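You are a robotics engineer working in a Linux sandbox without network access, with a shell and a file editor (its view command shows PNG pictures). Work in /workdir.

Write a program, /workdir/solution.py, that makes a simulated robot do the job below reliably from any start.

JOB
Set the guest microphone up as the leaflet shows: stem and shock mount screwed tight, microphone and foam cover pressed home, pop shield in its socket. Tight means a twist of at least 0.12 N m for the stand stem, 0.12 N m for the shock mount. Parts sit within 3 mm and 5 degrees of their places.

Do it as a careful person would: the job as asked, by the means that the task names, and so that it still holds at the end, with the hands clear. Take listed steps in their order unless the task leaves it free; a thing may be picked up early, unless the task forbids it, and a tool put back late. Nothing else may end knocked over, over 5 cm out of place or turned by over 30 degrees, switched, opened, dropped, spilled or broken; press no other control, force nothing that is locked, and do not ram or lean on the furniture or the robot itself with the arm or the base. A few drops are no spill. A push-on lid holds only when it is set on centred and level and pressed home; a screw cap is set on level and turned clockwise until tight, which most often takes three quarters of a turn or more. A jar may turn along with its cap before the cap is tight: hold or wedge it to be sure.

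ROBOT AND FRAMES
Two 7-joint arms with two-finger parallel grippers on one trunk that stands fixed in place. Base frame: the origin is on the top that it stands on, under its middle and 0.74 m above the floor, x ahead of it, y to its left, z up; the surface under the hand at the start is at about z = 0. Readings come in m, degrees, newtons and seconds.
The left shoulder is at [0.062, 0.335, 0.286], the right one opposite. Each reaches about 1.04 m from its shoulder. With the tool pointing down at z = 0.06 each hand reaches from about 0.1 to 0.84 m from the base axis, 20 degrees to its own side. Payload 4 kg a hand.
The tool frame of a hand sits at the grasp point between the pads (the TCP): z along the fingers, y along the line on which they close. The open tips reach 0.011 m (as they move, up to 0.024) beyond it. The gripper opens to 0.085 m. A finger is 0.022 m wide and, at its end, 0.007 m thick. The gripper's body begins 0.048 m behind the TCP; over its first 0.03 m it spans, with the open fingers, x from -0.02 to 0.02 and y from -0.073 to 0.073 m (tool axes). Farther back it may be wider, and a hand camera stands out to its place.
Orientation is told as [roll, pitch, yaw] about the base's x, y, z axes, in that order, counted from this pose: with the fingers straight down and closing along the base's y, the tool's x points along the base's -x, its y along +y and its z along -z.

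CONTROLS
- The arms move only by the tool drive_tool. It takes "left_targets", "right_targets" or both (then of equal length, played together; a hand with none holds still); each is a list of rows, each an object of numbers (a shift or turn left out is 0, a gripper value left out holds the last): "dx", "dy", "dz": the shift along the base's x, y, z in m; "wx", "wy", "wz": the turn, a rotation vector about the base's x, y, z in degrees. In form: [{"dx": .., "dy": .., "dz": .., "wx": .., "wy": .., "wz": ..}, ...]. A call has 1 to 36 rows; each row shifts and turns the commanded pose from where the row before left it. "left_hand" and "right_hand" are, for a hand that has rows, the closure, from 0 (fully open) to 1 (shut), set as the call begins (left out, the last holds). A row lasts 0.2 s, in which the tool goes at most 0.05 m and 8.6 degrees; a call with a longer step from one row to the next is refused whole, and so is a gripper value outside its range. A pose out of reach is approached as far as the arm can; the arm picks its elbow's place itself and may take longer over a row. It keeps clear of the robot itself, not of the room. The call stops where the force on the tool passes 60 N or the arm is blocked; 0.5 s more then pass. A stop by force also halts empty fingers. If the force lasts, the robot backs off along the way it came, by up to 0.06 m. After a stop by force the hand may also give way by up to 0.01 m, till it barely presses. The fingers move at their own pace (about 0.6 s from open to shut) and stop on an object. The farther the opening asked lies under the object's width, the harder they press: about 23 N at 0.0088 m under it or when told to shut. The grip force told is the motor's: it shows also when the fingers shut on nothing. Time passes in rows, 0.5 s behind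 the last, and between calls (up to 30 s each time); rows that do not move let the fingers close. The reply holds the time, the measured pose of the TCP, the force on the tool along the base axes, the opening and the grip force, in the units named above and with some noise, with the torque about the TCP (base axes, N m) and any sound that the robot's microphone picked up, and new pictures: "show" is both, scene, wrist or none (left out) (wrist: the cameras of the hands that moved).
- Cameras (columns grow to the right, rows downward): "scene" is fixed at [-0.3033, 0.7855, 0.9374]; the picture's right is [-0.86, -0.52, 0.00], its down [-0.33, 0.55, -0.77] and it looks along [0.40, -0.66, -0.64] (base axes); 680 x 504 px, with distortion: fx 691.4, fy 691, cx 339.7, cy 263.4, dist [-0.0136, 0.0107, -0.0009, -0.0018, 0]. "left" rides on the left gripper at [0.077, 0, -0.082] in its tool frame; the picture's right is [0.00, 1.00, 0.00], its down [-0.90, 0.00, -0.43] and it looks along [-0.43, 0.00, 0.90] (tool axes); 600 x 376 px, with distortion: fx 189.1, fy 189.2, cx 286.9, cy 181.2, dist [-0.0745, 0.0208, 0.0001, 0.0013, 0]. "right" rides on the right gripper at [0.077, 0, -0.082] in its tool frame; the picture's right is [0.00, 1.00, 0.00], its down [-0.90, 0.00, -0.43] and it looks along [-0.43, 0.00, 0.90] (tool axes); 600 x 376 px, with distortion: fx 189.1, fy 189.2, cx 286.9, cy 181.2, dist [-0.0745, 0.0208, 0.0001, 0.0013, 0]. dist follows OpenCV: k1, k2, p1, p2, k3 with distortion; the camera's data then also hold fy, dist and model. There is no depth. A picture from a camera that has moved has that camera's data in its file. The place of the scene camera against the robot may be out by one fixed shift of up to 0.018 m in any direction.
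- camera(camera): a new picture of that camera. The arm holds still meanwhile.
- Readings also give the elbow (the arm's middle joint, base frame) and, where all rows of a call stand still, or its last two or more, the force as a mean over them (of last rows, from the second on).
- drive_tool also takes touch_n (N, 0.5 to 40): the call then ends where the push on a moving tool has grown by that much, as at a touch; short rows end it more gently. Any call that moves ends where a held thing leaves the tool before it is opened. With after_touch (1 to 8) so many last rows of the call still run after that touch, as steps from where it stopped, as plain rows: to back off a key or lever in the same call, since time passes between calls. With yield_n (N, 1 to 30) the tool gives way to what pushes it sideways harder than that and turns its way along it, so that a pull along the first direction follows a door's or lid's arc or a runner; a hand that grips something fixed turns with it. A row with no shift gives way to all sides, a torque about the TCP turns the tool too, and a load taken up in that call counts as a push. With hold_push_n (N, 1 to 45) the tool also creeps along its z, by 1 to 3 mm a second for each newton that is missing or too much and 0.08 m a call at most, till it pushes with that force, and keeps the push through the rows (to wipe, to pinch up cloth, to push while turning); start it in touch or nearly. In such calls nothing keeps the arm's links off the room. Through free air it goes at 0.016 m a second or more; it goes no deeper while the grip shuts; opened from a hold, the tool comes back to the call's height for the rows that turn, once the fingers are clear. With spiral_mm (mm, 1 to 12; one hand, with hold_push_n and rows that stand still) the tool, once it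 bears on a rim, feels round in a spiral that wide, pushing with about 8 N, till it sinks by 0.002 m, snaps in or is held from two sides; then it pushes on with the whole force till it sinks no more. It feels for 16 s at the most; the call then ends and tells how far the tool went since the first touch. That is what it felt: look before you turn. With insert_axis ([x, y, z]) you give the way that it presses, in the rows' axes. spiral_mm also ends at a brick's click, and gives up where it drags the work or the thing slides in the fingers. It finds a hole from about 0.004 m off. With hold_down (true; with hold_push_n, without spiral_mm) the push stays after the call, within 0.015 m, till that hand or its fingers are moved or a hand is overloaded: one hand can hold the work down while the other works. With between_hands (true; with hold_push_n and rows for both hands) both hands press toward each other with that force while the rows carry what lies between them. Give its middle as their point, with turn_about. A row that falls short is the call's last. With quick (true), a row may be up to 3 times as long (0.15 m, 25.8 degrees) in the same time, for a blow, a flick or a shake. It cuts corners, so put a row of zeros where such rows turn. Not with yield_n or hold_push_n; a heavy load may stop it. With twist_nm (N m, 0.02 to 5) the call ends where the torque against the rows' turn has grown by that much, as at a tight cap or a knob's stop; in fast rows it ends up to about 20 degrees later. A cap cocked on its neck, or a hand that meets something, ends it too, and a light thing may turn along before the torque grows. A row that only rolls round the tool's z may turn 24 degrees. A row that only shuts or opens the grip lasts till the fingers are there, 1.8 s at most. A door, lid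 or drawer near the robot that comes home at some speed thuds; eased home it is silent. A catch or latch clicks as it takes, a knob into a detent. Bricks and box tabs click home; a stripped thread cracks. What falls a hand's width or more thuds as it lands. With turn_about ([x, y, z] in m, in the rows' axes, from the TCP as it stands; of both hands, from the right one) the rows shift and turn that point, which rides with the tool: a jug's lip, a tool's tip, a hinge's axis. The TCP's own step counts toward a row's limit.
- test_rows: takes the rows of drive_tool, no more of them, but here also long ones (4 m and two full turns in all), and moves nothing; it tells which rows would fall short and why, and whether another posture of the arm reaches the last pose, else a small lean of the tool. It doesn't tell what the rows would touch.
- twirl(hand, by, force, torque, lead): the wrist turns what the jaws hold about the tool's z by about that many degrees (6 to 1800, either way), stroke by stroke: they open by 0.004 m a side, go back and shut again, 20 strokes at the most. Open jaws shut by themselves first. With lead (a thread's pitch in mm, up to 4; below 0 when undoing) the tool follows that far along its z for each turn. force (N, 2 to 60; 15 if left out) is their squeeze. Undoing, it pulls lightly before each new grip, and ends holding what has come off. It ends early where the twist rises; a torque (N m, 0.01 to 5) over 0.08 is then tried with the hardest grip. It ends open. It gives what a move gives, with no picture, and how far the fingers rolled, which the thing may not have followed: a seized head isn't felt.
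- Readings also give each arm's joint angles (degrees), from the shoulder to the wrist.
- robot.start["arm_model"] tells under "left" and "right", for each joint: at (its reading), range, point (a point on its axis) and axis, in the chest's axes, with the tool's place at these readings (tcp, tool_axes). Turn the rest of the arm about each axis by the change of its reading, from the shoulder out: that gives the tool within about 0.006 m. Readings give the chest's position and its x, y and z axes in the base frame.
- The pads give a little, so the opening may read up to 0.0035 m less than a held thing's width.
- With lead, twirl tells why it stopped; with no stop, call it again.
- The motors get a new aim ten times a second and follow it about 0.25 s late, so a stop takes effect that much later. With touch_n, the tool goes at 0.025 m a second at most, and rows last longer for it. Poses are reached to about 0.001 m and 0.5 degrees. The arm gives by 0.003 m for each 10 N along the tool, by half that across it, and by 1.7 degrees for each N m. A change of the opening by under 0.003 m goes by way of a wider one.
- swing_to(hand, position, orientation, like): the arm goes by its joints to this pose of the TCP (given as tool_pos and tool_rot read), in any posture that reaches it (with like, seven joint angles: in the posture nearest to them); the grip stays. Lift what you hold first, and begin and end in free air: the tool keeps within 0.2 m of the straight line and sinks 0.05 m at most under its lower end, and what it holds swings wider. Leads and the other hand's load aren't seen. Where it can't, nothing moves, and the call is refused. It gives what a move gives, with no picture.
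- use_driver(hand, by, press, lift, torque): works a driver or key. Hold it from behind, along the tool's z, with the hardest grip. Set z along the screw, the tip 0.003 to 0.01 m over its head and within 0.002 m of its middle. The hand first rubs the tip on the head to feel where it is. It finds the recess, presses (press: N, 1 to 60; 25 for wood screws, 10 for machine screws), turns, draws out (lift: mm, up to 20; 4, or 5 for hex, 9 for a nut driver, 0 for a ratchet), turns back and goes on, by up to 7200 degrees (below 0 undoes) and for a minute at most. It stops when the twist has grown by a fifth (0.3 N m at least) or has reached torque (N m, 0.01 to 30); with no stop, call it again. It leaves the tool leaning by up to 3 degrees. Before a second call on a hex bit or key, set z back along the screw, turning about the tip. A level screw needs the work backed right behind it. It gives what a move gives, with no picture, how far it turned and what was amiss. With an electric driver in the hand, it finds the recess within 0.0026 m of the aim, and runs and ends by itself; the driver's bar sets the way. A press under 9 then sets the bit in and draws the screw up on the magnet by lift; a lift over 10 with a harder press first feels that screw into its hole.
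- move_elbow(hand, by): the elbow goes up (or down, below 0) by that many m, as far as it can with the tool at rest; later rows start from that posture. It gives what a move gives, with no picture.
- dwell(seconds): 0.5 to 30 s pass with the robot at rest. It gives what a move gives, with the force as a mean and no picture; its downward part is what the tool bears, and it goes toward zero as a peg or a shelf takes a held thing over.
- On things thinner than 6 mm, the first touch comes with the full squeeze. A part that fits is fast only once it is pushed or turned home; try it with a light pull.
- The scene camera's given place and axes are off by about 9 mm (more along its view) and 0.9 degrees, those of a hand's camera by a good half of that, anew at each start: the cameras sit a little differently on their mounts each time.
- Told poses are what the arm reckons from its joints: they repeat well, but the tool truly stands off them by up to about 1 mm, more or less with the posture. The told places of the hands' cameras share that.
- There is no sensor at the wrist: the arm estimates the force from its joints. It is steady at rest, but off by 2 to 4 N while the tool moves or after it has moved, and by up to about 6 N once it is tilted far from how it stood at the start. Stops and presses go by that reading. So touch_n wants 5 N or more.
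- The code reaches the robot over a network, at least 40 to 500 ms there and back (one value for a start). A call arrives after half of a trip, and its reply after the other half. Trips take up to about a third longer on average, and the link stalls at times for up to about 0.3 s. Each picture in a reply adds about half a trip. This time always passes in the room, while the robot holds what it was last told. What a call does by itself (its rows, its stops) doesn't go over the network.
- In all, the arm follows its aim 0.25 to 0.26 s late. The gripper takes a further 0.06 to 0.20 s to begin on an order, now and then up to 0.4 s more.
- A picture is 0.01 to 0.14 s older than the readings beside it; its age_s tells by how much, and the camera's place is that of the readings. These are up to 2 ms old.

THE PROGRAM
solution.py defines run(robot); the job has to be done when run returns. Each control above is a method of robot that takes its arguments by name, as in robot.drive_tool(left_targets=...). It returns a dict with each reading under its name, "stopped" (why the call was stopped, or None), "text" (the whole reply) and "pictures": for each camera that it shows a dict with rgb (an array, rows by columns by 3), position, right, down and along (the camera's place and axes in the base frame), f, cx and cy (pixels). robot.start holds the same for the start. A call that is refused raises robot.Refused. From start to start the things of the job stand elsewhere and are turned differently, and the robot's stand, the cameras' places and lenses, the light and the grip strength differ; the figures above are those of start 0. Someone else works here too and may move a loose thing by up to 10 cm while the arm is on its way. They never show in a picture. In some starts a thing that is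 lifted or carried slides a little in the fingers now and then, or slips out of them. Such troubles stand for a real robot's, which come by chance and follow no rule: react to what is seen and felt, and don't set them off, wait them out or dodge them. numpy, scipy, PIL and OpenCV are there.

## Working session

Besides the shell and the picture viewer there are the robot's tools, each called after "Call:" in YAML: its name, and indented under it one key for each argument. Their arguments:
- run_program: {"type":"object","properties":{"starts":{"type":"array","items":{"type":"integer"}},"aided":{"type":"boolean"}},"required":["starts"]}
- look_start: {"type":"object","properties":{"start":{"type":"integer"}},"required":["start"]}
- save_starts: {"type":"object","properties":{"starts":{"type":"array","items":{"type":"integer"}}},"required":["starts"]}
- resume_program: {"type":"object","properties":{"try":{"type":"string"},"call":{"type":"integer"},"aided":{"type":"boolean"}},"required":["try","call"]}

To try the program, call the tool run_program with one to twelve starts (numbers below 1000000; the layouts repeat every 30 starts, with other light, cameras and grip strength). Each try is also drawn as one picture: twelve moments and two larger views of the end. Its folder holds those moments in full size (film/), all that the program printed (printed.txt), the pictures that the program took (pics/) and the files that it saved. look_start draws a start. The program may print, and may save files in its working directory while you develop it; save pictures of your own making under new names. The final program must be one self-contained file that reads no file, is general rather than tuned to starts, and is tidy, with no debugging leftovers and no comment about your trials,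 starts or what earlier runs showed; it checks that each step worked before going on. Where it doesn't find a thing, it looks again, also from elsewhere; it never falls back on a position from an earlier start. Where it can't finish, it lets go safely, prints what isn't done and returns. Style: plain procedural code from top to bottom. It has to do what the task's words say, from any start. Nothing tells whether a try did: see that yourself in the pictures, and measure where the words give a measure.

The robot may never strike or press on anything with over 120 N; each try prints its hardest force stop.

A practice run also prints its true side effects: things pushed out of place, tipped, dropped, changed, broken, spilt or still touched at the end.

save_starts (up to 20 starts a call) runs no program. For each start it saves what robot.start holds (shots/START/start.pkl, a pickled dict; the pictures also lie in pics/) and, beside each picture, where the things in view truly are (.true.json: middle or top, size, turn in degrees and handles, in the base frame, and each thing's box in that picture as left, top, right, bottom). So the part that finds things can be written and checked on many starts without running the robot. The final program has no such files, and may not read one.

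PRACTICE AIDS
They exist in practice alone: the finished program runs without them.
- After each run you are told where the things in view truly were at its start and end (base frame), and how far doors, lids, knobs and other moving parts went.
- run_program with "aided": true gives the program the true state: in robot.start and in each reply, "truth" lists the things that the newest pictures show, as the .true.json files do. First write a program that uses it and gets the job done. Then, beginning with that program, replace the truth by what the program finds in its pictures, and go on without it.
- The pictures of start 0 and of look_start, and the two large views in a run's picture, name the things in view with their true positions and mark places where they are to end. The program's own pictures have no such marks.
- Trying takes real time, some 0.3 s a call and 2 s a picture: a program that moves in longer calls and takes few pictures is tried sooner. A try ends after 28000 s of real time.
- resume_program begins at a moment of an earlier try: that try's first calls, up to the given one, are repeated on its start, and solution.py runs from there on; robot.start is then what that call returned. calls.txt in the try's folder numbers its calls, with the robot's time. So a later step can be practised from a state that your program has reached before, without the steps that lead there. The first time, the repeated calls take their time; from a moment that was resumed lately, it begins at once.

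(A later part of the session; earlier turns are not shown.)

```bash
cd /workdir && cat src/70_fitting.py
```

```text
# ---------------------------------------------------------------- fitting a part to the stand

TIGHT = 0.2
PITCH, THREAD = 0.0015, 1440
HOVER = 0.025
STUD_WIDTH, STUD_ROOT, FOOT_SHIFT = 0.01, 0.026, 0.04
MOST_SETBACKS, MOST_SEARCHES = 14, 5


def rooms_at_seat(job, grasp, turns):
    """The hand's room with its part on the seat, for some turns about the vertical; fitted parts do not count."""
    seat = seat_of(job, grasp.name)
    obstacles = obstacle_balls(job, grasp.hand, leave_out=[grasp.name] + job.on_stand)
    return {turn: room_to_work(grasp, pose_for(grasp, seat, turn), obstacles) for turn in turns}


def awkwardness(job, grasp, turn):
    """How far a turn at the seat is from the hand as it stands, and from the middle of the wrist's range."""
    pose = pose_for(grasp, seat_of(job, grasp.name), turn)
    return (0.1 * abs(posture(grasp.hand, pose).joints[6]) + 0.05 * abs(turning(job, grasp.hand, pose))
            + 30 * strain(grasp.hand, pose) + 10 * whim(job))


def fitting_turns(job, grasp, margin=0.0, either_way=True):
    """Turns about the vertical with which the hand can bring its part to the seat, the best first."""
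    covered = length_of(grasp.name) - (tip_reach(grasp.width) * UP - grasp.base) @ grasp.axes[:, 2]
    if upright_slant(grasp) > 55 or grasp.width != PARTS[grasp.name].width or covered < 0.011:
        return []
    seat, slim = seat_of(job, grasp.name), grasp.name == "shield"
    rooms = rooms_at_seat(job, grasp, (0, 180)[:1 + either_way] if slim else range(0, 360, 10))
    below = screens_for(job, [name for name in PARTS if name not in job.on_stand])
    turns = [turn for turn in rooms if rooms[turn] > margin + 0.008 * (not slim)
             and room_to_work(grasp, pose_for(grasp, seat, turn), below) > (0 if margin else -0.008)
             and posture(grasp.hand, over_seat(job, grasp, turn, PARTS[grasp.name].rim + HOVER + margin))]
    if slim:
        return turns
    return sorted(turns, key=lambda turn: awkwardness(job, grasp, turn) - 1000 * min(rooms[turn], 0.04))


def can_fit(job, grasp, margin=0.0, either_way=True):
    return bool(fitting_turns(job, grasp, margin, either_way))


def strokes(job, grasp):
    """Turns at the seat from which the hand can go on clockwise, each with how far; the best first."""
    rooms = rooms_at_seat(job, grasp, range(0, 360, 10))
    ways = [(turn, next((sweep for sweep in range(0, 170, 10) if rooms[(turn - sweep) % 360] < 0.016), 170) - 10)
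            for turn in rooms]
    return sorted((way for way in ways if way[1] >= 40), key=lambda way: awkwardness(job, grasp, way[0]) - way[1])


def hardships(job, foot):
    """How many of the parts no hand could fit if the foot stood so."""
    trial = SimpleNamespace(**dict(vars(job), things={"foot": foot}))
    screwable = [any(strokes(trial, top_grasp(hand, name)) for hand in SIDE) for name in SCREWED]
    pressable = [any(can_fit(trial, top_grasp(hand, name, lean=lean), margin=0.005)
                     for lean in (0, 15, -15, 30, -30, 45, -45) for hand in SIDE) for name in ("mic", "foam", "shield")]
    return (screwable + pressable).count(False)


def stud_grasp(hand, yaw, lean):
    """The foot pinched by its stud, with the fingers' lowest edge just over the stud's root."""
    pose = np.array([0.0, 0.0, 0.0, yaw, lean, 0.0])
    corners = finger_corners(STUD_WIDTH)[:, :3] @ tool_axes(pose).T
    pose[:3] = (STUD_ROOT + 0.0015) * UP - corners[corners[:, 2] < corners[:, 2].min() + 0.001].mean(axis=0)
    return grasp_of(hand, "foot", thing_at([0, 0, 0]), pose, STUD_WIDTH)


def foot_shifts(job):
    """Ways to draw the foot to where more of the parts can be fitted, the best first: (grasp, shift)."""
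    foot, options = job.things["foot"], []
    obstacles = {hand: obstacle_balls(job, hand, leave_out=["foot"]) for hand in SIDE}
    around, before = np.vstack(list(obstacles.values())), hardships(job, foot)
    for shift in FOOT_SHIFT * ring(16):
        rooms = [room_between(balls_of("foot", shifted(foot, share * shift)), around) for share in (0, 0.5, 1)]
        inside = job.table[cells_near(foot.base + shift, CELL)].min(initial=1)
        if min(rooms) < min(rooms[0] - 0.003, 0.005) or inside < 0.05:
            continue
        after = np.mean([hardships(job, shifted(foot, share * shift)) for share in (0.75, 1, 1.25, 2)])
        grips = itertools.product(SIDE, range(0, 360, 30), (0, 30, -30, 45, -45)) if after < before else ()
        for grasp in itertools.starmap(stud_grasp, grips):
            poses = [pose_for(grasp, thing_at(foot.base + share * shift)) for share in (0, 0.5, 1)]
            room = min(room_to_work(grasp, pose, obstacles[grasp.hand]) for pose in poses)
            if room > 0.005:
                crosswise = abs(unit(shift) @ np.cross(UP, tool_axes(poses[0])[:, 1]))
                cost = (100 * after + 0.2 * slant_of(poses[0]) + 20 * strain(grasp.hand, poses[0]) + 10 * crosswise
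                        - 1000 * min(room, 0.025) - 300 * min(rooms[-1], 0.03) + 10 * whim(job))
                options.append((cost, grasp, shift))
    return [option[1:] for option in sorted(options, key=lambda option: option[0])]


def shift_foot(job):
    """Draws the bare foot a little way along the table, out of a spot where the arms cannot work on it."""
    expected = job.things["foot"]

    def approach(option):
        grasp = option[0]
        employ(job, grasp.hand)
        foot, _ = find_stand(job, grasp.hand, viewpoints(job, grasp.hand, "foot"))
        if gap(foot.base, expected.base) > 0.01:
            raise Setback("the stand keeps moving")
        set_fingers(job, grasp.hand, grasp.width + PLAY)
        travel(job, grasp.hand, backed_off(pose_for(grasp, thing_at(foot.base)), clearing(grasp)))
        return option

    grasp, shift = first_that_works(approach, foot_shifts(job))
    hand, foot = grasp.hand, job.things["foot"]
    close_on(job, grasp, thing_at(foot.base))
    start = job.aim[hand]
    drive(job, hand, straight(start, start + [*shift, 0, 0, 0], 0.005), touch_n=25)
    set_stand(job, shifted(foot, (job.aim[hand] - start)[:3] * [1, 1, 0]))
    draw_back(job, grasp)
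    find_stand(job, hand, viewpoints(job, hand, "foot"))


def over_seat(job, grasp, turn, height, seat=None):
    """The hand's pose with the lower end of its part at a height over the seat."""
    seat = seat or seat_of(job, grasp.name)
    return raised(pose_for(grasp, seat, turn), height - seat.base[2])


def sighting_poses(job, grasp):
    """Poses beside the seat from which the camera looks down on it past the held part."""
    body, obstacles = body_of(job, grasp.hand), obstacle_balls(job, grasp.hand)
    for turn in fitting_turns(job, grasp)[::1 if grasp.name == "shield" else 3]:
        hover = over_seat(job, grasp, turn, PARTS[grasp.name].rim + 0.03)
        for aside in (0.075, 0.055, 0.035, 0.0):
            pose = hover - [*(aside * tool_axes(hover)[:, 0] * [1, 1, 0]), 0, 0, 0]
            if aside == 0 or room_at(grasp.hand, pose, body, obstacles) > 0.018:
                yield pose
                break


def nearest_turn(job, grasp):
    """The fitting turn that takes the least turning of the hand as it stands."""
    turns = fitting_turns(job, grasp)
    if not turns:
        raise Setback(f"the {grasp.name} cannot be fitted as it is held")
    seat = seat_of(job, grasp.name)
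    return min(turns, key=lambda turn: abs(turning(job, grasp.hand, pose_for(grasp, seat, turn))))


def line_up(job):
    """Brings the held part just over its seat; measures both, and gives the seat and the hand's turn."""
    grasp, hand, name = job.held, job.held.hand, job.held.name
    felt, socket_known = False, name != "shield"
    for _ in range(6):
        expected = seat_of(job, name)
        foot, first = find_stand(job, hand, sighting_poses(job, grasp))
        if not (socket_known or foot.slot_shows):
            find_socket(job, hand)
            socket_known = True
            continue
        if gap(seat_of(job, name).base, expected.base) > 0.01:
            continue
        fit_held(job, first, felt)
        turn = nearest_turn(job, grasp)
        travel(job, hand, over_seat(job, grasp, turn, PARTS[name].rim + HOVER))
        second = take_view(job, hand)
        if not stand_in(job, second) or gap(job.things["foot"].base, foot.base) > 0.003:
            continue
        set_stand(job, foot if name == "shield" else refine(job, [first, second], "foot", foot, reaches=(2, 1.5)))
        seat = seat_of(job, name)
        if name in ("mic", "foam"):
            below = job.on_stand[-1]
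            top = refine(job, [second, first], below, job.things[below], reaches=(3, 1.5))
            if top.quality > SURE[below] and gap(top.base, seat.base) < 0.003:
                seat.base[:2] = top.base[:2]
        error = feel_depth(job, seat, turn)
        felt = error is not None
        if felt and abs(error) < 0.0035:
            fit_held(job, first, felt)
            return seat, turn
        move(job, hand, raised(job.aim[hand], HOVER), 0.01)
    raise Setback(f"the {name} could not be lined up")


def touch_down(job, depth, push=6):
    """Lowers the hand gently by up to a depth; tells whether its part came to bear on something."""
    pose = job.aim[job.held.hand]
    return bool(drive(job, job.held.hand, straight(pose, raised(pose, -depth), 0.0012), touch_n=push)["stopped"])


def feel_depth(job, seat, turn):
    """Sets the held part lightly on the rim, beside the way in, to learn how deep it sits in the fingers.

    Gives by how much that was misjudged, or None if the rim was not met.
    """
    grasp, hand, part = job.held, job.held.hand, PARTS[job.held.name]
    above = over_seat(job, grasp, turn, part.rim + HOVER, seat)
    above[:3] += 0.0065 * (seat.axes[:, 0] if grasp.name == "shield" else tool_axes(above)[:, 1])
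    move(job, hand, above)
    if not touch_down(job, HOVER + 0.01):
        move(job, hand, above, 0.01)
        return None
    error = part.rim - held_thing(job).base[2]
    grasp.base = grasp.base + error * grasp.axes[:, 2]
    move(job, hand, raised(job.aim[hand], 0.004), 0.005)
    return error


def feel_in(job, seat, turn):
    """Lowers the held part lightly where the way in is likeliest, given where it met the rim, until it goes in."""
    grasp, hand, part = job.held, job.held.hand, PARTS[job.held.name]
    centre = over_seat(job, grasp, turn, part.rim + 0.003, seat)
    spots = floor_grid((-0.0068, 0.007), (-0.0068, 0.007), 0.0004).reshape(-1, 3)
    belief = (4 + ((spots @ spin(2, centre[3]) / [0.0017, 0.0013, 1]) ** 2).sum(axis=1)) ** -3
    catches = np.exp(-(cdist(spots, spots) / 0.0013) ** 4)
    for _ in range(20):
        settle(job, hand, centre + [*spots[(catches @ belief).argmax()], 0, 0, 0])
        touch_down(job, part.rim - part.bite + 0.0065)
        landing = held_thing(job).base
        if landing[2] < part.bite and grasp.name in SCREWED:
            fit_held(job, take_view(job, hand))
        if held_thing(job).base[2] < part.bite:
            job.on_stand.append(grasp.name)
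            return
        if not part.bite < landing[2] < part.rim + 0.0025:
            raise Setback(f"the {grasp.name} has moved in the fingers")
        belief *= 1 - 0.9 * catches[cdist([(landing - seat.base) * [1, 1, 0]], spots).argmin()]
        move(job, hand, raised(job.aim[hand], centre[2] - job.aim[hand][2]), 0.005)
    raise Setback(f"the {grasp.name} did not go in")


def press_home(job):
    """Pushes the held part down until it snaps in or stands firm, and lets go. Tells whether it snapped."""
    grasp, hand, part = job.held, job.held.hand, PARTS[job.held.name]
    deepest = job.aim[hand][2] - held_thing(job).base[2] + part.seat - (0.006 if grasp.name == "shield" else 0.014)
    job.heard = ""
    for push in (7, 11) if grasp.name == "shield" else (12, 18, 26):
        touch_down(job, job.aim[hand][2] - deepest, push)
        if held_thing(job).base[2] < part.seat + 0.002 and (grasp.name == "shield" or "snap" in job.heard):
            break
    let_go(job, seat_of(job, grasp.name))
    return "snap" in job.heard


def hover_over(job, name):
    """Brings a hand just over a part on the stand; gives its grasp, turn and stroke, and the part's height."""
    def approach(hand):
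        grasp = top_grasp(hand, name)
        ways = strokes(job, grasp) if name in SCREWED else [(turn, 0) for turn in fitting_turns(job, grasp)]
        if not ways:
            raise Setback(f"the {name} is out of reach")
        if hand != job.busy:
            find_stand(job, hand, viewpoints(job, hand, "foot"))
        set_fingers(job, hand, grasp.width + PLAY)
        travel(job, hand, backed_off(over_seat(job, grasp, ways[0][0], PARTS[name].rim), clearing(grasp)))
        return grasp, *ways[0]

    for _ in range(3):
        expected = job.things["foot"]
        grasp, turn, sweep = first_that_works(approach, sorted(SIDE, key=lambda hand: hand != job.busy))
        height = seen_height(job, grasp.hand, name)
        if gap(job.things["foot"].base, expected.base) < 0.005:
            return grasp, turn, sweep, height
    raise Setback("the stand keeps moving")


def screw_tight(job, name):
    """Turns the part that sits on its stud clockwise, in strokes that keep clear of everything, until it is tight.

    A part that gets tight before the thread's end has gone on askew, and is turned back.
    """
    grasp, turn, sweep, _ = hover_over(job, name)
    stops = 0
    try:
        for _ in range(2200 // sweep + 2):
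            stops = stops + 1 if stroke(job, grasp, turn, sweep) else 0
            if stops >= 2 and job.turned > 0.85 * THREAD:
                return
            if stops >= 3:
                for _ in range(int(job.turned / sweep) + 2):
                    stroke(job, grasp, turn - sweep, -sweep)
                raise Setback(f"the {name} went on askew")
        raise Setback(f"the {name} does not get tight")
    finally:
        draw_back(job, grasp)


def stroke(job, grasp, turn, by):
    """Takes a new grip at a turn and turns the part on its stud by so much; tells whether that met the torque."""
    hand = grasp.hand
    start = over_seat(job, grasp, turn, PARTS[grasp.name].seat + max(THREAD - job.turned, 0) / 360 * PITCH)
    if opening_of(job, hand) < grasp.width + 0.005:
        set_fingers(job, hand, grasp.width + PLAY)
    roll_back(job, hand, start[3])
    move(job, hand, start, 0.015)
    reply = command(job, "twirl", hand=hand, by=by, force=20, torque=TIGHT if by > 0 else 2 * TIGHT,
                    lead=float(np.copysign(1000 * PITCH, by)))
    job.turned = max(job.turned + np.copysign(reply["fingers rolled"], by), 0)
    return "torque asked for" in (reply["stopped"] or "")


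def roll_back(job, hand, yaw):
    """Turns the upright hand about its own axis to a yaw."""
    turn = wrap(yaw - job.aim[hand][3])
    follow(job, hand, list(np.linspace(job.aim[hand], job.aim[hand] + [0, 0, 0, turn, 0, 0], int(abs(turn) / 14) + 2)))


def grip_again(job, name):
    """Takes hold again of a part that is on the stand but not yet home."""
    grasp, turn, _, height = hover_over(job, name)
    settle(job, grasp.hand, over_seat(job, grasp, turn, height))
    set_fingers(job, grasp.hand, 0)
    job.held = grasp
    del job.things[name]


def seen_height(job, hand, name):
    """The height of the lower end of a part on the stand, as the hand sees it; a part that is gone is loose again."""
    view = take_view(job, hand)
    if not stand_in(job, view):
        raise Setback("the stand is not where it was")
    seat, part = seat_of(job, name), PARTS[name]
    freedom = (0.0005, 0.0005, 0.004, 0, 0, 0) if name != "shield" else (0.001, 0.001, 0.004, 1, 1, 2)
    fits = [fit_outline([view], name, shifted(seat, rise * UP), freedom, NO_BALLS)
            for rise in np.arange(0, part.rim - part.seat + 0.002, 0.005)]
    fit = max(fits, key=lambda fit: fit.match[0] - 2 * abs(fit.base[2] - seat.base[2]))
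    if quality_of(view, view.clear, name, fit) < 0.27:
        job.on_stand.remove(name)
        job.things[name] = thing_at(seat.base * [1, 1, 0])
        raise Setback(f"the {name} is not on the stand")
    return fit.base[2]


def install(job, name):
    """One go at a step of the leaflet, from wherever the last go left it."""
    for _ in range(3):
        if not job.on_stand and hardships(job, job.things["foot"]):
            if job.held:
                set_down(job)
            with contextlib.suppress(Setback):
                shift_foot(job)
    if name not in job.on_stand:
        job.turned = 0
        fetch(job, name)
        feel_in(job, *line_up(job))
        if name in SCREWED:
            let_go(job, seat_of(job, name))
    elif name not in SCREWED:
        grip_again(job, name)
    if name in SCREWED:
        screw_tight(job, name)
    else:
        tolerance = 0.006 if press_home(job) else 0.003
        if seen_height(job, job.busy, name) > PARTS[name].seat + tolerance:
            raise Setback(f"the {name} is not home")


def regain_footing(job, slipped):
    """After a setback: notes where a part that has left the fingers is to be sought, and gets the hand clear."""
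    grasp = job.held
    if grasp is None:
        return
    if grasp.name in job.on_stand:
        let_go(job, seat_of(job, grasp.name))
    elif slipped:
        job.things[grasp.name] = thing_at(middle_of(grasp.name, held_thing(job)) * [1, 1, 0])
        job.held = None
        set_fingers(job, grasp.hand, grasp.width + PLAY)
    hand = grasp.hand
    if room_at(hand, job.aim[hand], body_of(job, hand), obstacle_balls(job, hand)) < 0.015:
        move(job, hand, raised(job.aim[hand], 0.02), 0.01)


def lower_and_release(job):
    """Lets the held part down where it is, until it rests on something, and opens the hand."""
    grasp, pose = job.held, job.aim[job.held.hand]
    drive(job, grasp.hand, straight(pose, raised(pose, -lowest(body_of(job, grasp.hand), pose)), 0.004), touch_n=5)
    let_go(job, held_thing(job))


def clear_away(job):
    """Sets down what is still held and takes the hand up, away from the work."""
    for release in (set_down, lower_and_release):
        try:
            if job.held:
                release(job)
        except Slip:
            job.held = None
        except Setback:
            continue
    with contextlib.suppress(Setback, Slip):
        if job.busy:
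            travel(job, job.busy, park_poses(job.busy)[0])


def new_job(robot):
    """All that the program knows about the robot and the table."""
    job = SimpleNamespace(robot=robot, now=robot.start, heard="", busy=None, waiting=None, parked=set(), held=None,
                          berths={hand: [] for hand in SIDE}, corrections={}, table_shades={},
                          table=None, wood=None, leaflet=None, boards=NO_BALLS, wall=NO_BALLS,
                          things={}, shield_front=heading(0), on_stand=[], turned=0,
                          setbacks=0, vain_searches=0, failed_grips=[], random=np.random.default_rng(0))
    job.aim = {hand: where(job, hand) for hand in SIDE}
    return job


def run(robot):
    job = new_job(robot)
    to_do = list(PARTS)[1:]
    try:
        unfold(job)
        take_stock(job)
        while to_do:
            try:
                install(job, to_do[0])
                to_do = to_do[1:]
                job.setbacks, job.failed_grips, job.berths = 0, [], {hand: [] for hand in SIDE}
            except (Setback, Slip) as setback:
                job.setbacks += 1
                with contextlib.suppress(Setback, Slip):
                    regain_footing(job, isinstance(setback, Slip))
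                if job.setbacks == MOST_SETBACKS or job.vain_searches == MOST_SEARCHES:
                    raise
    except (Setback, Slip) as setback:
        print(f"Not done: {', '.join(to_do)} ({setback}).")
    clear_away(job)
```

```bash
cd /workdir && cat src/50_looking.py src/60_handling.py
```

```text
# ---------------------------------------------------------------- looking around


def survey(job):
    """Views of the whole table from high up with both hands' cameras."""
    views = []
    for hand in sorted(SIDE, key=lambda hand: hand != job.busy):
        employ(job, hand)
        for x, y, yaw in ((0.25, 0.08, 0), (0.24, 0.3, 90), (0.18, 0.54, 180)):
            pose = np.array([x, y * SIDE[hand], 0.38, (yaw + 40 * np.sin(3 * whim(job))) * SIDE[hand], 0, 0])
            if room_at(hand, pose, hand_balls(WIDEST), obstacle_balls(job, hand)) > 0.04:
                with contextlib.suppress(Setback):
                    views.append(look_from(job, hand, [pose]))
            if views and job.table is None:
                map_room(job, views)
    if not views:
        raise Setback("the table could not be looked at")
    return views


def map_room(job, views):
    map_table(job, views)
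    find_leaflet(job, views)
    map_wall(job)


def guess_place(job, views, name, ruled_out=()):
    """Notes the likeliest place of a part in views from high up; standing is likelier than lying."""
    found = guesses(job, views, name, ruled_out=ruled_out)
    if found:
        lead = 0.2 if name == "shield" else 0.06
        job.things[name] = max(found, key=lambda guess: guess[1] + lead * stands(guess[0]))[0]
    return bool(found)


def take_stock(job):
    """Maps the table, finds the parts roughly and calibrates both hand cameras on the stand's foot."""
    views = survey(job)
    map_room(job, views)
    map_wood(job, views)
    if not guess_place(job, views, "foot"):
        views = survey(job)
        if not guess_place(job, views, "foot"):
            raise Setback("the stand's foot was not found")
    for hand in {view.hand for view in views}:
        own = [view for view in views if view.hand == hand]
        job.corrections[hand], _ = fit_camera([(job.things["foot"], own)], NO_BALLS, slack=0.005)
    for name in ("foot", *PLAINEST_FIRST):
        guess_place(job, views, name)
    map_boards(job)
    surveyed = job.things["foot"]
    for hand in sorted(SIDE, key=lambda hand: hand != job.busy):
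        with contextlib.suppress(Setback):
            calibrate(job, hand, [(surveyed, [view for view in views if view.hand == hand])])


def calibrate(job, hand, groups):
    """Looks at the foot from several sides until one correction of the camera explains all views."""
    poses = []
    for _ in range(9):
        foot, view = find_stand(job, hand, viewpoints(job, hand, "foot", poses, above=0.05 if poses else 0.14))
        poses.append(view.tool)
        if not groups or gap(foot.base, groups[-1][0].base) > 0.012:
            groups.append((foot, []))
        groups[-1] = (foot, groups[-1][1] + [view])
        correction, agreement = fit_camera(groups, screens_for(job, ["foot"]))
        if agreement < 0.7:
            groups, poses = [], []
            continue
        job.corrections[hand] = correction
        set_stand(job, refine(job, groups[-1][1][-3:], "foot", foot))
        if len(groups[-1][1]) >= 3 and len(poses) >= 4:
            return


def seat_of(job, name):
    foot = job.things["foot"]
    out = SOCKET_OUT if name == "shield" else 0
    return SimpleNamespace(base=foot.base + out * foot.axes[:, 0] + PARTS[name].seat * UP, axes=foot.axes)


def set_stand(job, foot):
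    job.things["foot"] = foot
    for name in job.on_stand:
        job.things[name] = seat_of(job, name)


def stand_in(job, view):
    """Notes where the stand is in this view, be it where it was or nearby; tells whether it shows."""
    known = job.things["foot"]
    foot = fit_foot(job, view, known)
    if foot.quality < 0.75:
        for name in job.on_stand:
            del job.things[name]
        anew = SimpleNamespace(base=(recognise(job, view, "foot", known.base) or known).base, axes=known.axes)
        set_stand(job, anew)
        foot = max(foot, fit_foot(job, view, anew), key=lambda fit: fit.quality)
    set_stand(job, foot if foot.quality > SURE["foot"] else known)
    return foot.quality > SURE["foot"]


def find_stand(job, hand, poses):
    """Looks at the stand from the first of the poses, then from higher up and from other sides."""
    view = look_from(job, hand, poses)
    earlier = []
    while not stand_in(job, view):
        if len(earlier) == 3:
            raise Setback("the stand is not where it was")
        view = look_from(job, hand, viewpoints(job, hand, "foot", earlier, above=0.25))
        earlier.append(view.tool)
    return job.things["foot"], view


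def find_socket(job, hand):
    """Looks at the stand until the socket's slot shows: from where it should, then from one side after the other."""
    earlier = []
    for attempt in range(6):
        socket = seat_of(job, "shield").base * [1, 1, 0] + SOCKET_TOP * UP + 0.014 * ring(6)
        screens = np.vstack([balls_of(name, job.things[name]) for name in job.on_stand])
        poses = (pose for pose in viewpoints(job, hand, "foot", earlier)
                 if attempt > 1 or in_sight(pose, socket, body_of(job, hand), screens))
        with contextlib.suppress(Setback):
            foot, view = find_stand(job, hand, poses)
            if foot.slot_shows:
                return
            earlier.append(view.tool)
    raise Setback("the socket does not show")


def handiest(job, point):
    """The hands in the order in which they suit a point."""
    return sorted(SIDE, key=lambda hand: abs(gap(shoulder(hand), point) - 0.42) - 0.15 * (hand == job.busy))


def look_at(job, name, earlier=(), above=0.05):
    def look(hand):
        return look_from(job, hand, viewpoints(job, hand, name, earlier, above))
    return first_that_works(look, handiest(job, job.things[name].base))


def neighbours_of(job, name, within):
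    """The other small parts that lie loose within a distance of this one, the nearest first."""
    rooms = {other: room_between(balls_of(name, job.things[name]), balls_of(other, thing))
             for other, thing in job.things.items() if other not in (name, "foot", "shield", *job.on_stand)}
    return sorted((other for other in rooms if rooms[other] < within), key=rooms.get)


def note_neighbours(job, view, name):
    """Corrects the places of the things round a part, where a close view of it shows that they have been moved."""
    if gap(job.things["foot"].base, job.things[name].base) < 0.25 and has_left(job, view, "foot"):
        stand_in(job, view)
    for other in neighbours_of(job, name, 0.2):
        if refine(job, [view], other, job.things[other], reaches=(4, 2, 1.5)).quality < SURE[other]:
            found = recognise(job, view, other, middle_of(other, job.things[other]))
            if found and found.quality > SURE[other] + 0.15:
                job.things[other] = found


def close_look(job, name):
    """Looks for a part near its supposed place: from close by, from higher up, from another side.

    Gives the close view that shows it, or None.
    """
    earlier = []
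    for _ in range(7):
        expected = middle_of(name, job.things[name])
        try:
            view = look_at(job, name, earlier, above=(0.05, 0.22, 0.05)[len(earlier)])
        except Setback:
            break
        found = recognise(job, view, name, expected)
        if found:
            if name == "shield" and found.axes[:, 0] @ job.shield_front < -0.5:
                found.axes = found.axes * [-1, -1, 1]
            job.things[name] = found
        note_neighbours(job, view, name)
        if found and len(earlier) != 1 and gap(middle_of(name, found), expected) < 0.03:
            return view
        earlier = [] if found else earlier + [view.tool]
        if len(earlier) == 3:
            break
    return None


def locate(job, name):
    """Finds a loose part exactly: where it was, else wherever a survey shows its like. Gives the close view of it.

    A find that keeps coming to nothing may be false, and is checked against a survey too.
    """
    view = close_look(job, name) if name in job.things and job.setbacks % 5 != 4 else None
    if view:
        return view
    overview, ruled_out = survey(job), []
    job.vain_searches += 1
    map_wood(job, overview)
    last_known = {name: job.things.pop(name)} if name in job.things else {}
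    for other in PLAINEST_FIRST:
        if other not in (name, "shield", *job.on_stand):
            guess_place(job, overview, other)
    while view is None:
        if len(ruled_out) == 3 or not guess_place(job, overview, name, ruled_out):
            job.things.update(last_known)
            raise Setback(f"the {name} was not found")
        ruled_out.append(middle_of(name, job.things[name]))
        view = close_look(job, name)
    job.vain_searches = 0
    return view
# ---------------------------------------------------------------- taking and setting down

PLAY = 0.016
SHOVE = 0.06


def grasp_of(hand, name, thing, pose, width):
    """How a part sits in the hand that shuts on it at this pose."""
    axes = tool_axes(pose)
    return SimpleNamespace(hand=hand, name=name, width=width,
                           base=(thing.base - pose[:3]) @ axes, axes=axes.T @ thing.axes)


def pose_for(grasp, thing, turn=0.0):
    """The pose of the hand that holds its part like the thing, turned about the vertical through its lower end."""
    axes = spin(2, turn) @ thing.axes @ grasp.axes.T
    return pose_of(thing.base - axes @ grasp.base, axes)


def clearing(grasp):
    """How far the open hand must draw back along its fingers to be clear of the part."""
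    balls = balls_of(grasp.name, grasp)
    between = balls[np.abs(balls[:, 0]) < 0.03]
    return tip_reach(grasp.width + PLAY) + 0.016 - lowest(between)


def room_to_work(grasp, pose, obstacles):
    """The least room of the open hand at the pose and on its way there."""
    body = hand_balls(grasp.width + PLAY)
    if lowest(body[body[:, 2] < -0.04], pose) < 0.008:
        return -1.0
    room = 1.0
    for back in np.linspace(0, clearing(grasp), 3):
        room = min(room, room_at(grasp.hand, backed_off(pose, back), body, obstacles)) if room > 0 else room
    return room


def grip_poses(name, thing):
    """Poses with the fingers across the part and clear of what it rests on, each with the width they take.

    A lying part may be taken anywhere along its length, and with the finger tips barely below its middle.
    """
    support = lowest(balls_of(name, thing))
    for height, width in [(PARTS[name].grip, PARTS[name].width)] if stands(thing) else LYING_GRIPS[name]:
        fingers = finger_corners(width, width + PLAY)
        twists = (90, 270) if height > DISC_HEIGHT else range(0, 360, 15)
        for twist, lean in itertools.product(twists, range(-180, 180, 15)):
            axes = thing.axes @ tool_axes([0, 0, 0, twist, lean, 0])
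            if axes[2, 2] < -0.4 and abs(axes[2, 1]) < 0.55:
                pose = pose_of(thing.base + height * thing.axes[:, 2], axes)
                lift = max(support + 0.001 - lowest(fingers, pose), 0)
                if lift < tip_reach(width) - 0.004:
                    yield raised(pose, lift), width
                shallow = tip_reach(width) - 0.003 - 0.08 * width
                if not stands(thing) and lift < shallow - 0.003:
                    yield backed_off(pose, shallow), width


def whim(job):
    """A random addition to a choice's cost; it grows with the setbacks, so that a failed choice is not repeated."""
    return max(job.setbacks - 1, 0) * job.random.random()


def grasps(job, name, thing):
    """The ways to take a resting part, each with its cost."""
    options, obstacles = [], {hand: obstacle_balls(job, hand, leave_out=[name]) for hand in SIDE}
    for (pose, width), hand in itertools.product(grip_poses(name, thing), SIDE):
        grasp = grasp_of(hand, name, thing, pose, width)
        room = room_to_work(grasp, pose, obstacles[hand])
        if room > -0.003 and room_between(hand_balls(width + PLAY), balls_of(name, grasp)) > 0:
            off_grip = np.linalg.norm(grasp.base + PARTS[name].grip * grasp.axes[:, 2]) * (name != "shield")
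            failures = sum(np.abs(tool_axes(pose) - tool_axes(failed)).max() < 0.3 for failed in job.failed_grips)
            grasp.cost = (max(slant_of(pose), 4 * slant_of(pose) - 140) + 4 * abs(pose[5]) + 12 * (hand != job.busy)
                          + 1500 * max(0.02 - room, 0) + 200 * (room < 0.002) + 80 * strain(hand, pose)
                          + 1000 * min(off_grip, 0.03) - 500 * width + 50 * hides_shaft(grasp)
                          + 60 * failures + 10 * whim(job)
                          + 0.02 * abs(turning(job, hand, pose)) + 0.02 * abs(posture(hand, pose).joints[6]))
            options.append(grasp)
    return options


def free_spots(job, name, hands, around):
    """Bare places on the table within easy reach of the hands, the roomy and near ones first."""
    cells, inside = FLOOR[::7, ::7], job.table[::7, ::7]
    outs = np.array([np.linalg.norm((cells - shoulder(hand))[..., :2], axis=-1) for hand in hands])
    usable = (inside > 0.08) & (outs.min(axis=0) > 0.28) & (outs.max(axis=0) < 0.66)
    cells, inside = cells[usable], inside[usable]
    obstacles = obstacle_balls(job, hands[0], leave_out=[name])
    low = obstacles[obstacles[:, 2] < 0.28]
    room = (cdist(cells[:, :2], low[:, :2]) - low[:, 3]).min(axis=1, initial=1)
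    cost = 0.1 * np.linalg.norm((cells - around)[:, :2], axis=1) - np.minimum(room, 0.1) - 0.3 * np.minimum(inside, 0.2)
    return [cells[k] for k in np.argsort(cost)[:30] if room[k] > thickness_of(name) + 0.02]


def resting_places(job, grasp, lying, choosy=True):
    """Where the held part can be set down, standing or lying: (thing, pose) pairs.

    The choosy ask for a place where the hand lets it down all the way, and it is handy to take again.
    """
    name = grasp.name
    obstacles = {hand: obstacle_balls(job, hand, leave_out=[name]) for hand in SIDE}
    fitters = [hand for hand in SIDE if can_fit(job, top_grasp(hand, name), margin=0.008)] or [grasp.hand]
    if name == "shield":
        fitters = [OTHER[hand] for hand in fitters]
    around = job.things[name].base if name in job.things else job.aim[grasp.hand][:3]
    for fitter in sorted(fitters, key=lambda hand: hand != grasp.hand):
        for spot in free_spots(job, name, [grasp.hand, fitter], around):
            options = []
            for thing in lying_at(grasp, spot) if lying else [thing_at(spot, yaw) for yaw in range(0, 360, 20)]:
                pose, around_hand = release_pose(grasp, thing), obstacles[grasp.hand]
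                room = min(room_to_work(grasp, pose, around_hand), room_between(balls_of(name, thing), around_hand))
                drop = pose[2] - pose_for(grasp, thing)[2]
                easy = drop < (0.012 if lying else 0.001) and strain(grasp.hand, pose) < 0.5
                if room > 0.012 and (easy or not choosy):
                    options.append((min(room, 0.04) - 0.00005 * abs(turning(job, grasp.hand, pose)), thing, pose))
            options.sort(key=lambda option: -option[0])
            handy = ((thing, pose) for _, thing, pose in options
                     if not choosy or is_handy(fitter, name, thing, obstacles[fitter]))
            yield from itertools.islice(handy, 2)


def is_handy(hand, name, thing, obstacles):
    """Whether a hand can take a resting part with ease: from above, or one that lies at a slant toward its top."""
    if stands(thing):
        height, poses = PARTS[name].grip, [(yaw, 0) for yaw in range(0, 360, 20)]
    else:
        height, lean, yaw = LYING_GRIPS[name][0][0], 45 * (name != "shield"), bearing(thing.axes[:, 2])
        poses = [(yaw, lean), (yaw + 180, -lean)]
    poses = [np.array([*(thing.base + height * thing.axes[:, 2] + 0.011 * UP), yaw, lean, 0]) for yaw, lean in poses]
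    return any(room_to_work(grasp_of(hand, name, thing, pose, PARTS[name].width), pose, obstacles) > 0.02
               and strain(hand, pose) < 0.3 for pose in poses)


def release_pose(grasp, thing):
    """The pose in which the held part rests like the thing, or is as near to it as the fingers can come."""
    pose, corners = pose_for(grasp, thing), finger_corners(grasp.width, grasp.width + PLAY)
    return raised(pose, max(-lowest(np.vstack([hand_balls(grasp.width), corners]), pose), 0))


def level_rolls(grasp):
    """The two rolls of a tilted part at which the fingers that hold it close level."""
    return [roll - bearing(grasp.axes[1]) for roll in (90, 270)]


def lying_at(grasp, spot):
    """The held part lying on a spot in all headings."""
    return (resting(grasp.name, spot, yaw, 90, roll) for yaw in range(0, 360, 30) for roll in level_rolls(grasp))


def top_grasp(hand, name, twist=90, lean=0):
    """The upright part held from above."""
    part = PARTS[name]
    return grasp_of(hand, name, thing_at([0, 0, 0]), np.array([0, 0, part.grip, twist, lean, 0]), part.width)


def meetings(job, grasp):
    """Where the shield, held by its handle, can be passed to the other hand: the giver's pose and the taker's grasp."""
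    if grasp.width != LYING_GRIPS["shield"][0][1]:
        return
    giver, taker = grasp.hand, OTHER[grasp.hand]
    takes = (top_grasp(taker, "shield", twist, lean) for lean in (0, -15, -30, 15, -45, 30, 45) for twist in (90, 270))
    takes = [take for take in takes if can_fit(job, take, margin=0.004)][:4]
    obstacles = {hand: obstacle_balls(job, hand, leave_out=["shield"]) for hand in SIDE}
    body = np.vstack([hand_balls(grasp.width + PLAY), balls_of("shield", grasp)])
    spots = itertools.product((0.24, 0.32, 0.4), (0.28, 0.22, 0.35), (0.05, -0.03, 0.13))
    for (z, x, y), tilt, take in itertools.product(spots, (45, 60), takes):
        thing = min((thing_at([0, 0, 0], 90 * SIDE[taker], tilt, roll) for roll in level_rolls(grasp)),
                    key=lambda thing: slant_of(pose_for(grasp, thing)))
        thing.base = np.array([x, y * SIDE[taker], z]) - DISC_HEIGHT * thing.axes[:, 2]
        pose = pose_for(grasp, thing)
        if all(room_at(giver, backed_off(pose, back), body, obstacles[giver]) > 0.035 for back in (0, 0.04)):
            around = np.vstack([obstacles[taker], arm_at(giver, pose, grasp.width + PLAY)])
            if all(room_to_work(take, backed_off(pose_for(take, thing), back), around) > 0.02 for back in (0, 0.03)):
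                yield pose, take


def upright_slant(grasp):
    """The hand's slant when its part stands upright."""
    return slant_of(pose_for(grasp, thing_at([0, 0, 0])))


def can_right(job, grasp):
    """Whether a part so held can be brought upright for a better grip: stood up, or passed to the other hand."""
    if grasp.name == "shield":
        return any(meetings(job, grasp))
    return upright_slant(grasp) < 55 and any(resting_places(job, grasp, lying=False))


def slant_allowed(job, name):
    """The slant up to which a part is fitted as it is held: a round one is held from above, if that can be done."""
    from_above = name != "shield" and job.setbacks < 6 and any(can_fit(job, top_grasp(hand, name)) for hand in SIDE)
    return 20 if from_above else 55


def useful_grasps(job, name, times_taken):
    """Grasps with which the part can be fitted, else righted or brought nearer, else laid down handier; best first."""
    slant = slant_allowed(job, name)
    uses = [(0, lambda grasp: upright_slant(grasp) < slant and can_fit(job, grasp, margin=0.012, either_way=False)),
            (30, lambda grasp: upright_slant(grasp) < slant and can_fit(job, grasp, margin=0.012)),
            (60, lambda grasp: upright_slant(grasp) < slant and can_fit(job, grasp, margin=0.005)),
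            (100, lambda grasp: can_right(job, grasp)),
            (200 + 50 * times_taken, lambda grasp: any(resting_places(job, grasp, lying=True)))]
    verdicts = {}
    options = itertools.product(grasps(job, name, job.things[name]), uses)
    for grasp, (detour, test) in sorted(options, key=lambda option: option[0].cost + option[1][0]):
        sitting = np.round([*grasp.base, *grasp.axes[:, 2], *grasp.axes[:, 0] * (name == "shield")], 2)
        kind = (detour, grasp.hand, *sitting)
        if kind not in verdicts:
            verdicts[kind] = test(grasp)
        if verdicts[kind] and np.isfinite(grasp.cost):
            grasp.cost = np.inf
            yield grasp


def shove_starts(name, thing, way):
    """Where the fingers come down to move a part along a way, and how wide: shut behind it, or open round its ends."""
    balls = balls_of(name, thing)
    low = balls[balls[:, 2] < lowest(balls) + 0.03]
    middle = low[:, :3].mean(axis=0)
    behind = middle - way * (((middle - low[:, :3]) @ way + low[:, 3]).max() + 0.018)
    starts = [(behind + aside * np.cross(UP, way), bearing(way) + turn, 0, 0)
              for aside in (0, 0.009, -0.009) for turn in range(0, 360, 90)]
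    length = length_of(name)
    if abs(thing.axes[2, 2]) < 0.1 and length < 0.075:
        astride, along = middle_of(name, thing) + 0.004 * way, bearing(thing.axes[:, 2])
        starts += [(astride, along + turn, length, min(length + PLAY, WIDEST)) for turn in (90, 270)]
    for (spot, yaw, width, opening), lean, z in itertools.product(starts, (0, 30, -30), (0.003, 0.014)):
        pose = np.array([*spot[:2], 0, yaw, lean, 0])
        if z < middle[2]:
            yield raised(pose, z - lowest(finger_corners(width), pose)), opening


def shoves(job, name):
    """Ways to move a part along the table toward more room, the best first: (hand, opening, from, to)."""
    thing, options = job.things[name], []
    balls = balls_of(name, thing)
    for hand, way in itertools.product(SIDE, map(heading, range(0, 360, 15))):
        obstacles = obstacle_balls(job, hand, leave_out=[name])
        rooms = [room_between(balls + [*(way * far), 0], obstacles) for far in np.linspace(0, SHOVE, 6)]
        inside = job.table[cells_near(middle_of(name, thing) + SHOVE * way, CELL)].min(initial=1)
        if min(rooms) < min(rooms[0] - 0.003, 0.002) or inside < 0.05:
            continue
        for start, opening in shove_starts(name, thing, way):
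            body, end = hand_balls(opening), start + [*(SHOVE * way), 0, 0, 0]
            room = room_at(hand, start, body, obstacles)
            for pose in (raised(start, 0.06), (start + end) / 2, end, raised(end, 0.06)):
                room = min(room, room_at(hand, pose, body, obstacles)) if room > 0 else room
            if room > 0 and (opening or room_between(leading_balls(hand, start, body), balls) > 0):
                off_centre = abs(np.cross(way, middle_of(name, thing) - start[:3])[2])
                cost = (lowest(body, start) + 0.0002 * slant_of(start) + off_centre + 0.005 * (hand != job.busy)
                        + 0.005 * whim(job) - min(rooms[-1], 0.05) - 2 * min(room, 0.01))
                options.append((cost, hand, opening, start, end))
    return [option[1:] for option in sorted(options, key=lambda option: option[0])]


def shove(job, name):
    """Pushes or draws a part a little way off, if it lies close to something."""
    def approach(option):
        employ(job, option[0])
        set_fingers(job, *option[:2])
        travel(job, option[0], raised(option[2], 0.06))
        return option

    thing = job.things[name]
    room = room_between(balls_of(name, thing), obstacle_balls(job, job.busy, leave_out=[name]))
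    if room > 0.025 or name == "shield" and stands(thing):
        return
    hand, opening, start, end = first_that_works(approach, shoves(job, name))
    if not drive(job, hand, straight(job.aim[hand], start, 0.005), touch_n=8)["stopped"]:
        set_fingers(job, hand, 0)
        drive(job, hand, straight(start, end, 0.005), touch_n=8)
        thing.base = thing.base + (job.aim[hand] - start)[:3] * [1, 1, 0]
        set_fingers(job, hand, opening)
    move(job, hand, job.aim[hand] + [*(0.05 * (start - end)[:3] + 0.06 * UP), 0, 0, 0], 0.01)
    set_fingers(job, hand, WIDEST)


def take(job, name, times_taken):
    """Finds the part, grips it after a last look from just above it, and lifts it."""
    def approach(grasp):
        employ(job, grasp.hand)
        set_fingers(job, grasp.hand, grasp.width + PLAY)
        travel(job, grasp.hand, backed_off(pose_for(grasp, job.things[name]), clearing(grasp)))
        return grasp

    close_view = locate(job, name)
    try:
        grasp = first_that_works(approach, useful_grasps(job, name, times_taken), tries=6)
    except Setback:
        shove(job, name)
        raise
    hand, view = grasp.hand, take_view(job, grasp.hand)
    thing = refine(job, [close_view] * (close_view.hand == hand) + [view], name, job.things[name], reaches=(4, 2, 1.5))
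    if thing.quality > 0.7 * SURE[name]:
        job.things[name] = thing
    elif job.setbacks < 2 or has_left(job, view, name):
        raise Setback(f"the {name} is no longer where it was")
    job.failed_grips.append(job.aim[hand])
    job.held = close_on(job, grasp, job.things[name])
    del job.things[name], job.failed_grips[-1]
    move(job, hand, raised(job.aim[hand], 0.045), 0.008)


def close_on(job, grasp, thing):
    """Feels the open hand forward round the part and shuts it; gives the grasp that came of it."""
    hand, name, pose = grasp.hand, grasp.name, pose_for(grasp, thing)
    move(job, hand, backed_off(pose, clearing(grasp)))
    reply = drive(job, hand, straight(job.aim[hand], pose, 0.005), touch_n=9)
    if reply["stopped"] and np.linalg.norm(job.aim[hand][:3] - pose[:3]) > 0.006:
        move(job, hand, backed_off(pose, clearing(grasp)))
        raise Setback(f"the fingers met something on the way to the {name}")
    if reply["stopped"]:
        move(job, hand, backed_off(job.aim[hand], 0.002))
    grasp = grasp_of(hand, name, thing, where(job, hand), grasp.width)
    if abs(set_fingers(job, hand, 0) - grasp.width) > 0.004:
        draw_back(job, grasp)
        raise Setback(f"the fingers did not get hold of the {name}")
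    centre_between_fingers(grasp)
    return grasp


def centre_between_fingers(grasp):
    """The flat pads bring the part's axis into the plane between them."""
    gripped = grasp.base - (grasp.base @ grasp.axes[:, 2]) * grasp.axes[:, 2]
    across = unit(grasp.axes @ (grasp.axes[1] * [1, not held_by_disc(grasp), 0]))
    turn = Rotation.from_rotvec(np.cross(across, [0, 1, 0])).as_matrix()
    grasp.base, grasp.axes = gripped * [1, 0, 1] + turn @ (grasp.base - gripped), turn @ grasp.axes


def draw_back(job, grasp):
    """Opens the fingers and draws them back clear of the part."""
    set_fingers(job, grasp.hand, grasp.width + PLAY)
    move(job, grasp.hand, backed_off(job.aim[grasp.hand], clearing(grasp)), 0.01)


def let_go(job, thing):
    """Leaves the held part resting as the thing does."""
    grasp, job.held = job.held, None
    job.things[grasp.name] = thing
    draw_back(job, grasp)


def hand_over(job):
    """Passes the shield from the hand that holds its handle to the other, which takes it by the disc."""
    given = job.held

    def offer(meeting):
        travel(job, given.hand, meeting[0])
        fit_held(job, take_view(job, given.hand))
        return meeting[1]

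    take = first_that_works(offer, meetings(job, given))
    job.waiting = given.hand
    try:
        employ(job, take.hand)
        set_fingers(job, take.hand, 0.06)
        offered = held_thing(job)
        travel(job, take.hand, backed_off(pose_for(take, offered), clearing(take) + 0.01), reset=False)
        job.held = close_on(job, take, offered)
        job.waiting = take.hand
        draw_back(job, given)
    finally:
        park(job, OTHER[job.waiting])


def set_down(job):
    """Puts the held part on a free spot: standing if the hand can, else lying."""
    grasp, hand = job.held, job.held.hand
    fit_held(job, take_view(job, hand))

    def hover(place):
        travel(job, hand, raised(place[1], 0.035))
        return place[0]

    ways = [False, True] if grasp.name != "shield" and upright_slant(grasp) < 58 else [True]
    places = (itertools.islice(resting_places(job, grasp, lying, choosy), 4)
              for choosy in (True, False) for lying in ways)
    thing = first_that_works(hover, itertools.chain.from_iterable(places), tries=16)
    fit_held(job, take_view(job, hand))
    pose = release_pose(grasp, thing)
    move(job, hand, raised(pose, 0.012), 0.01)
    drive(job, hand, straight(job.aim[hand], raised(pose, -0.0012), 0.0015), touch_n=6)
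    let_go(job, thing)


def fetch(job, name):
    """Ends with the part held so that it can be fitted, after setting it down and taking it anew if need be.

    Every few setbacks, the part is first given a new place to be taken from.
    """
    if job.setbacks % 4 == 3 and job.held:
        set_down(job)
    elif job.setbacks % 4 == 3:
        locate(job, name)
        shove(job, name)
    for times_taken in range(6):
        if not job.held:
            take(job, name, times_taken)
        if upright_slant(job.held) < slant_allowed(job, name) and can_fit(job, job.held):
            return
        if name == "shield" and any(meetings(job, job.held)):
            hand_over(job)
        else:
            set_down(job)
    raise Setback(f"the {name} could not be taken in a way that fits")
```

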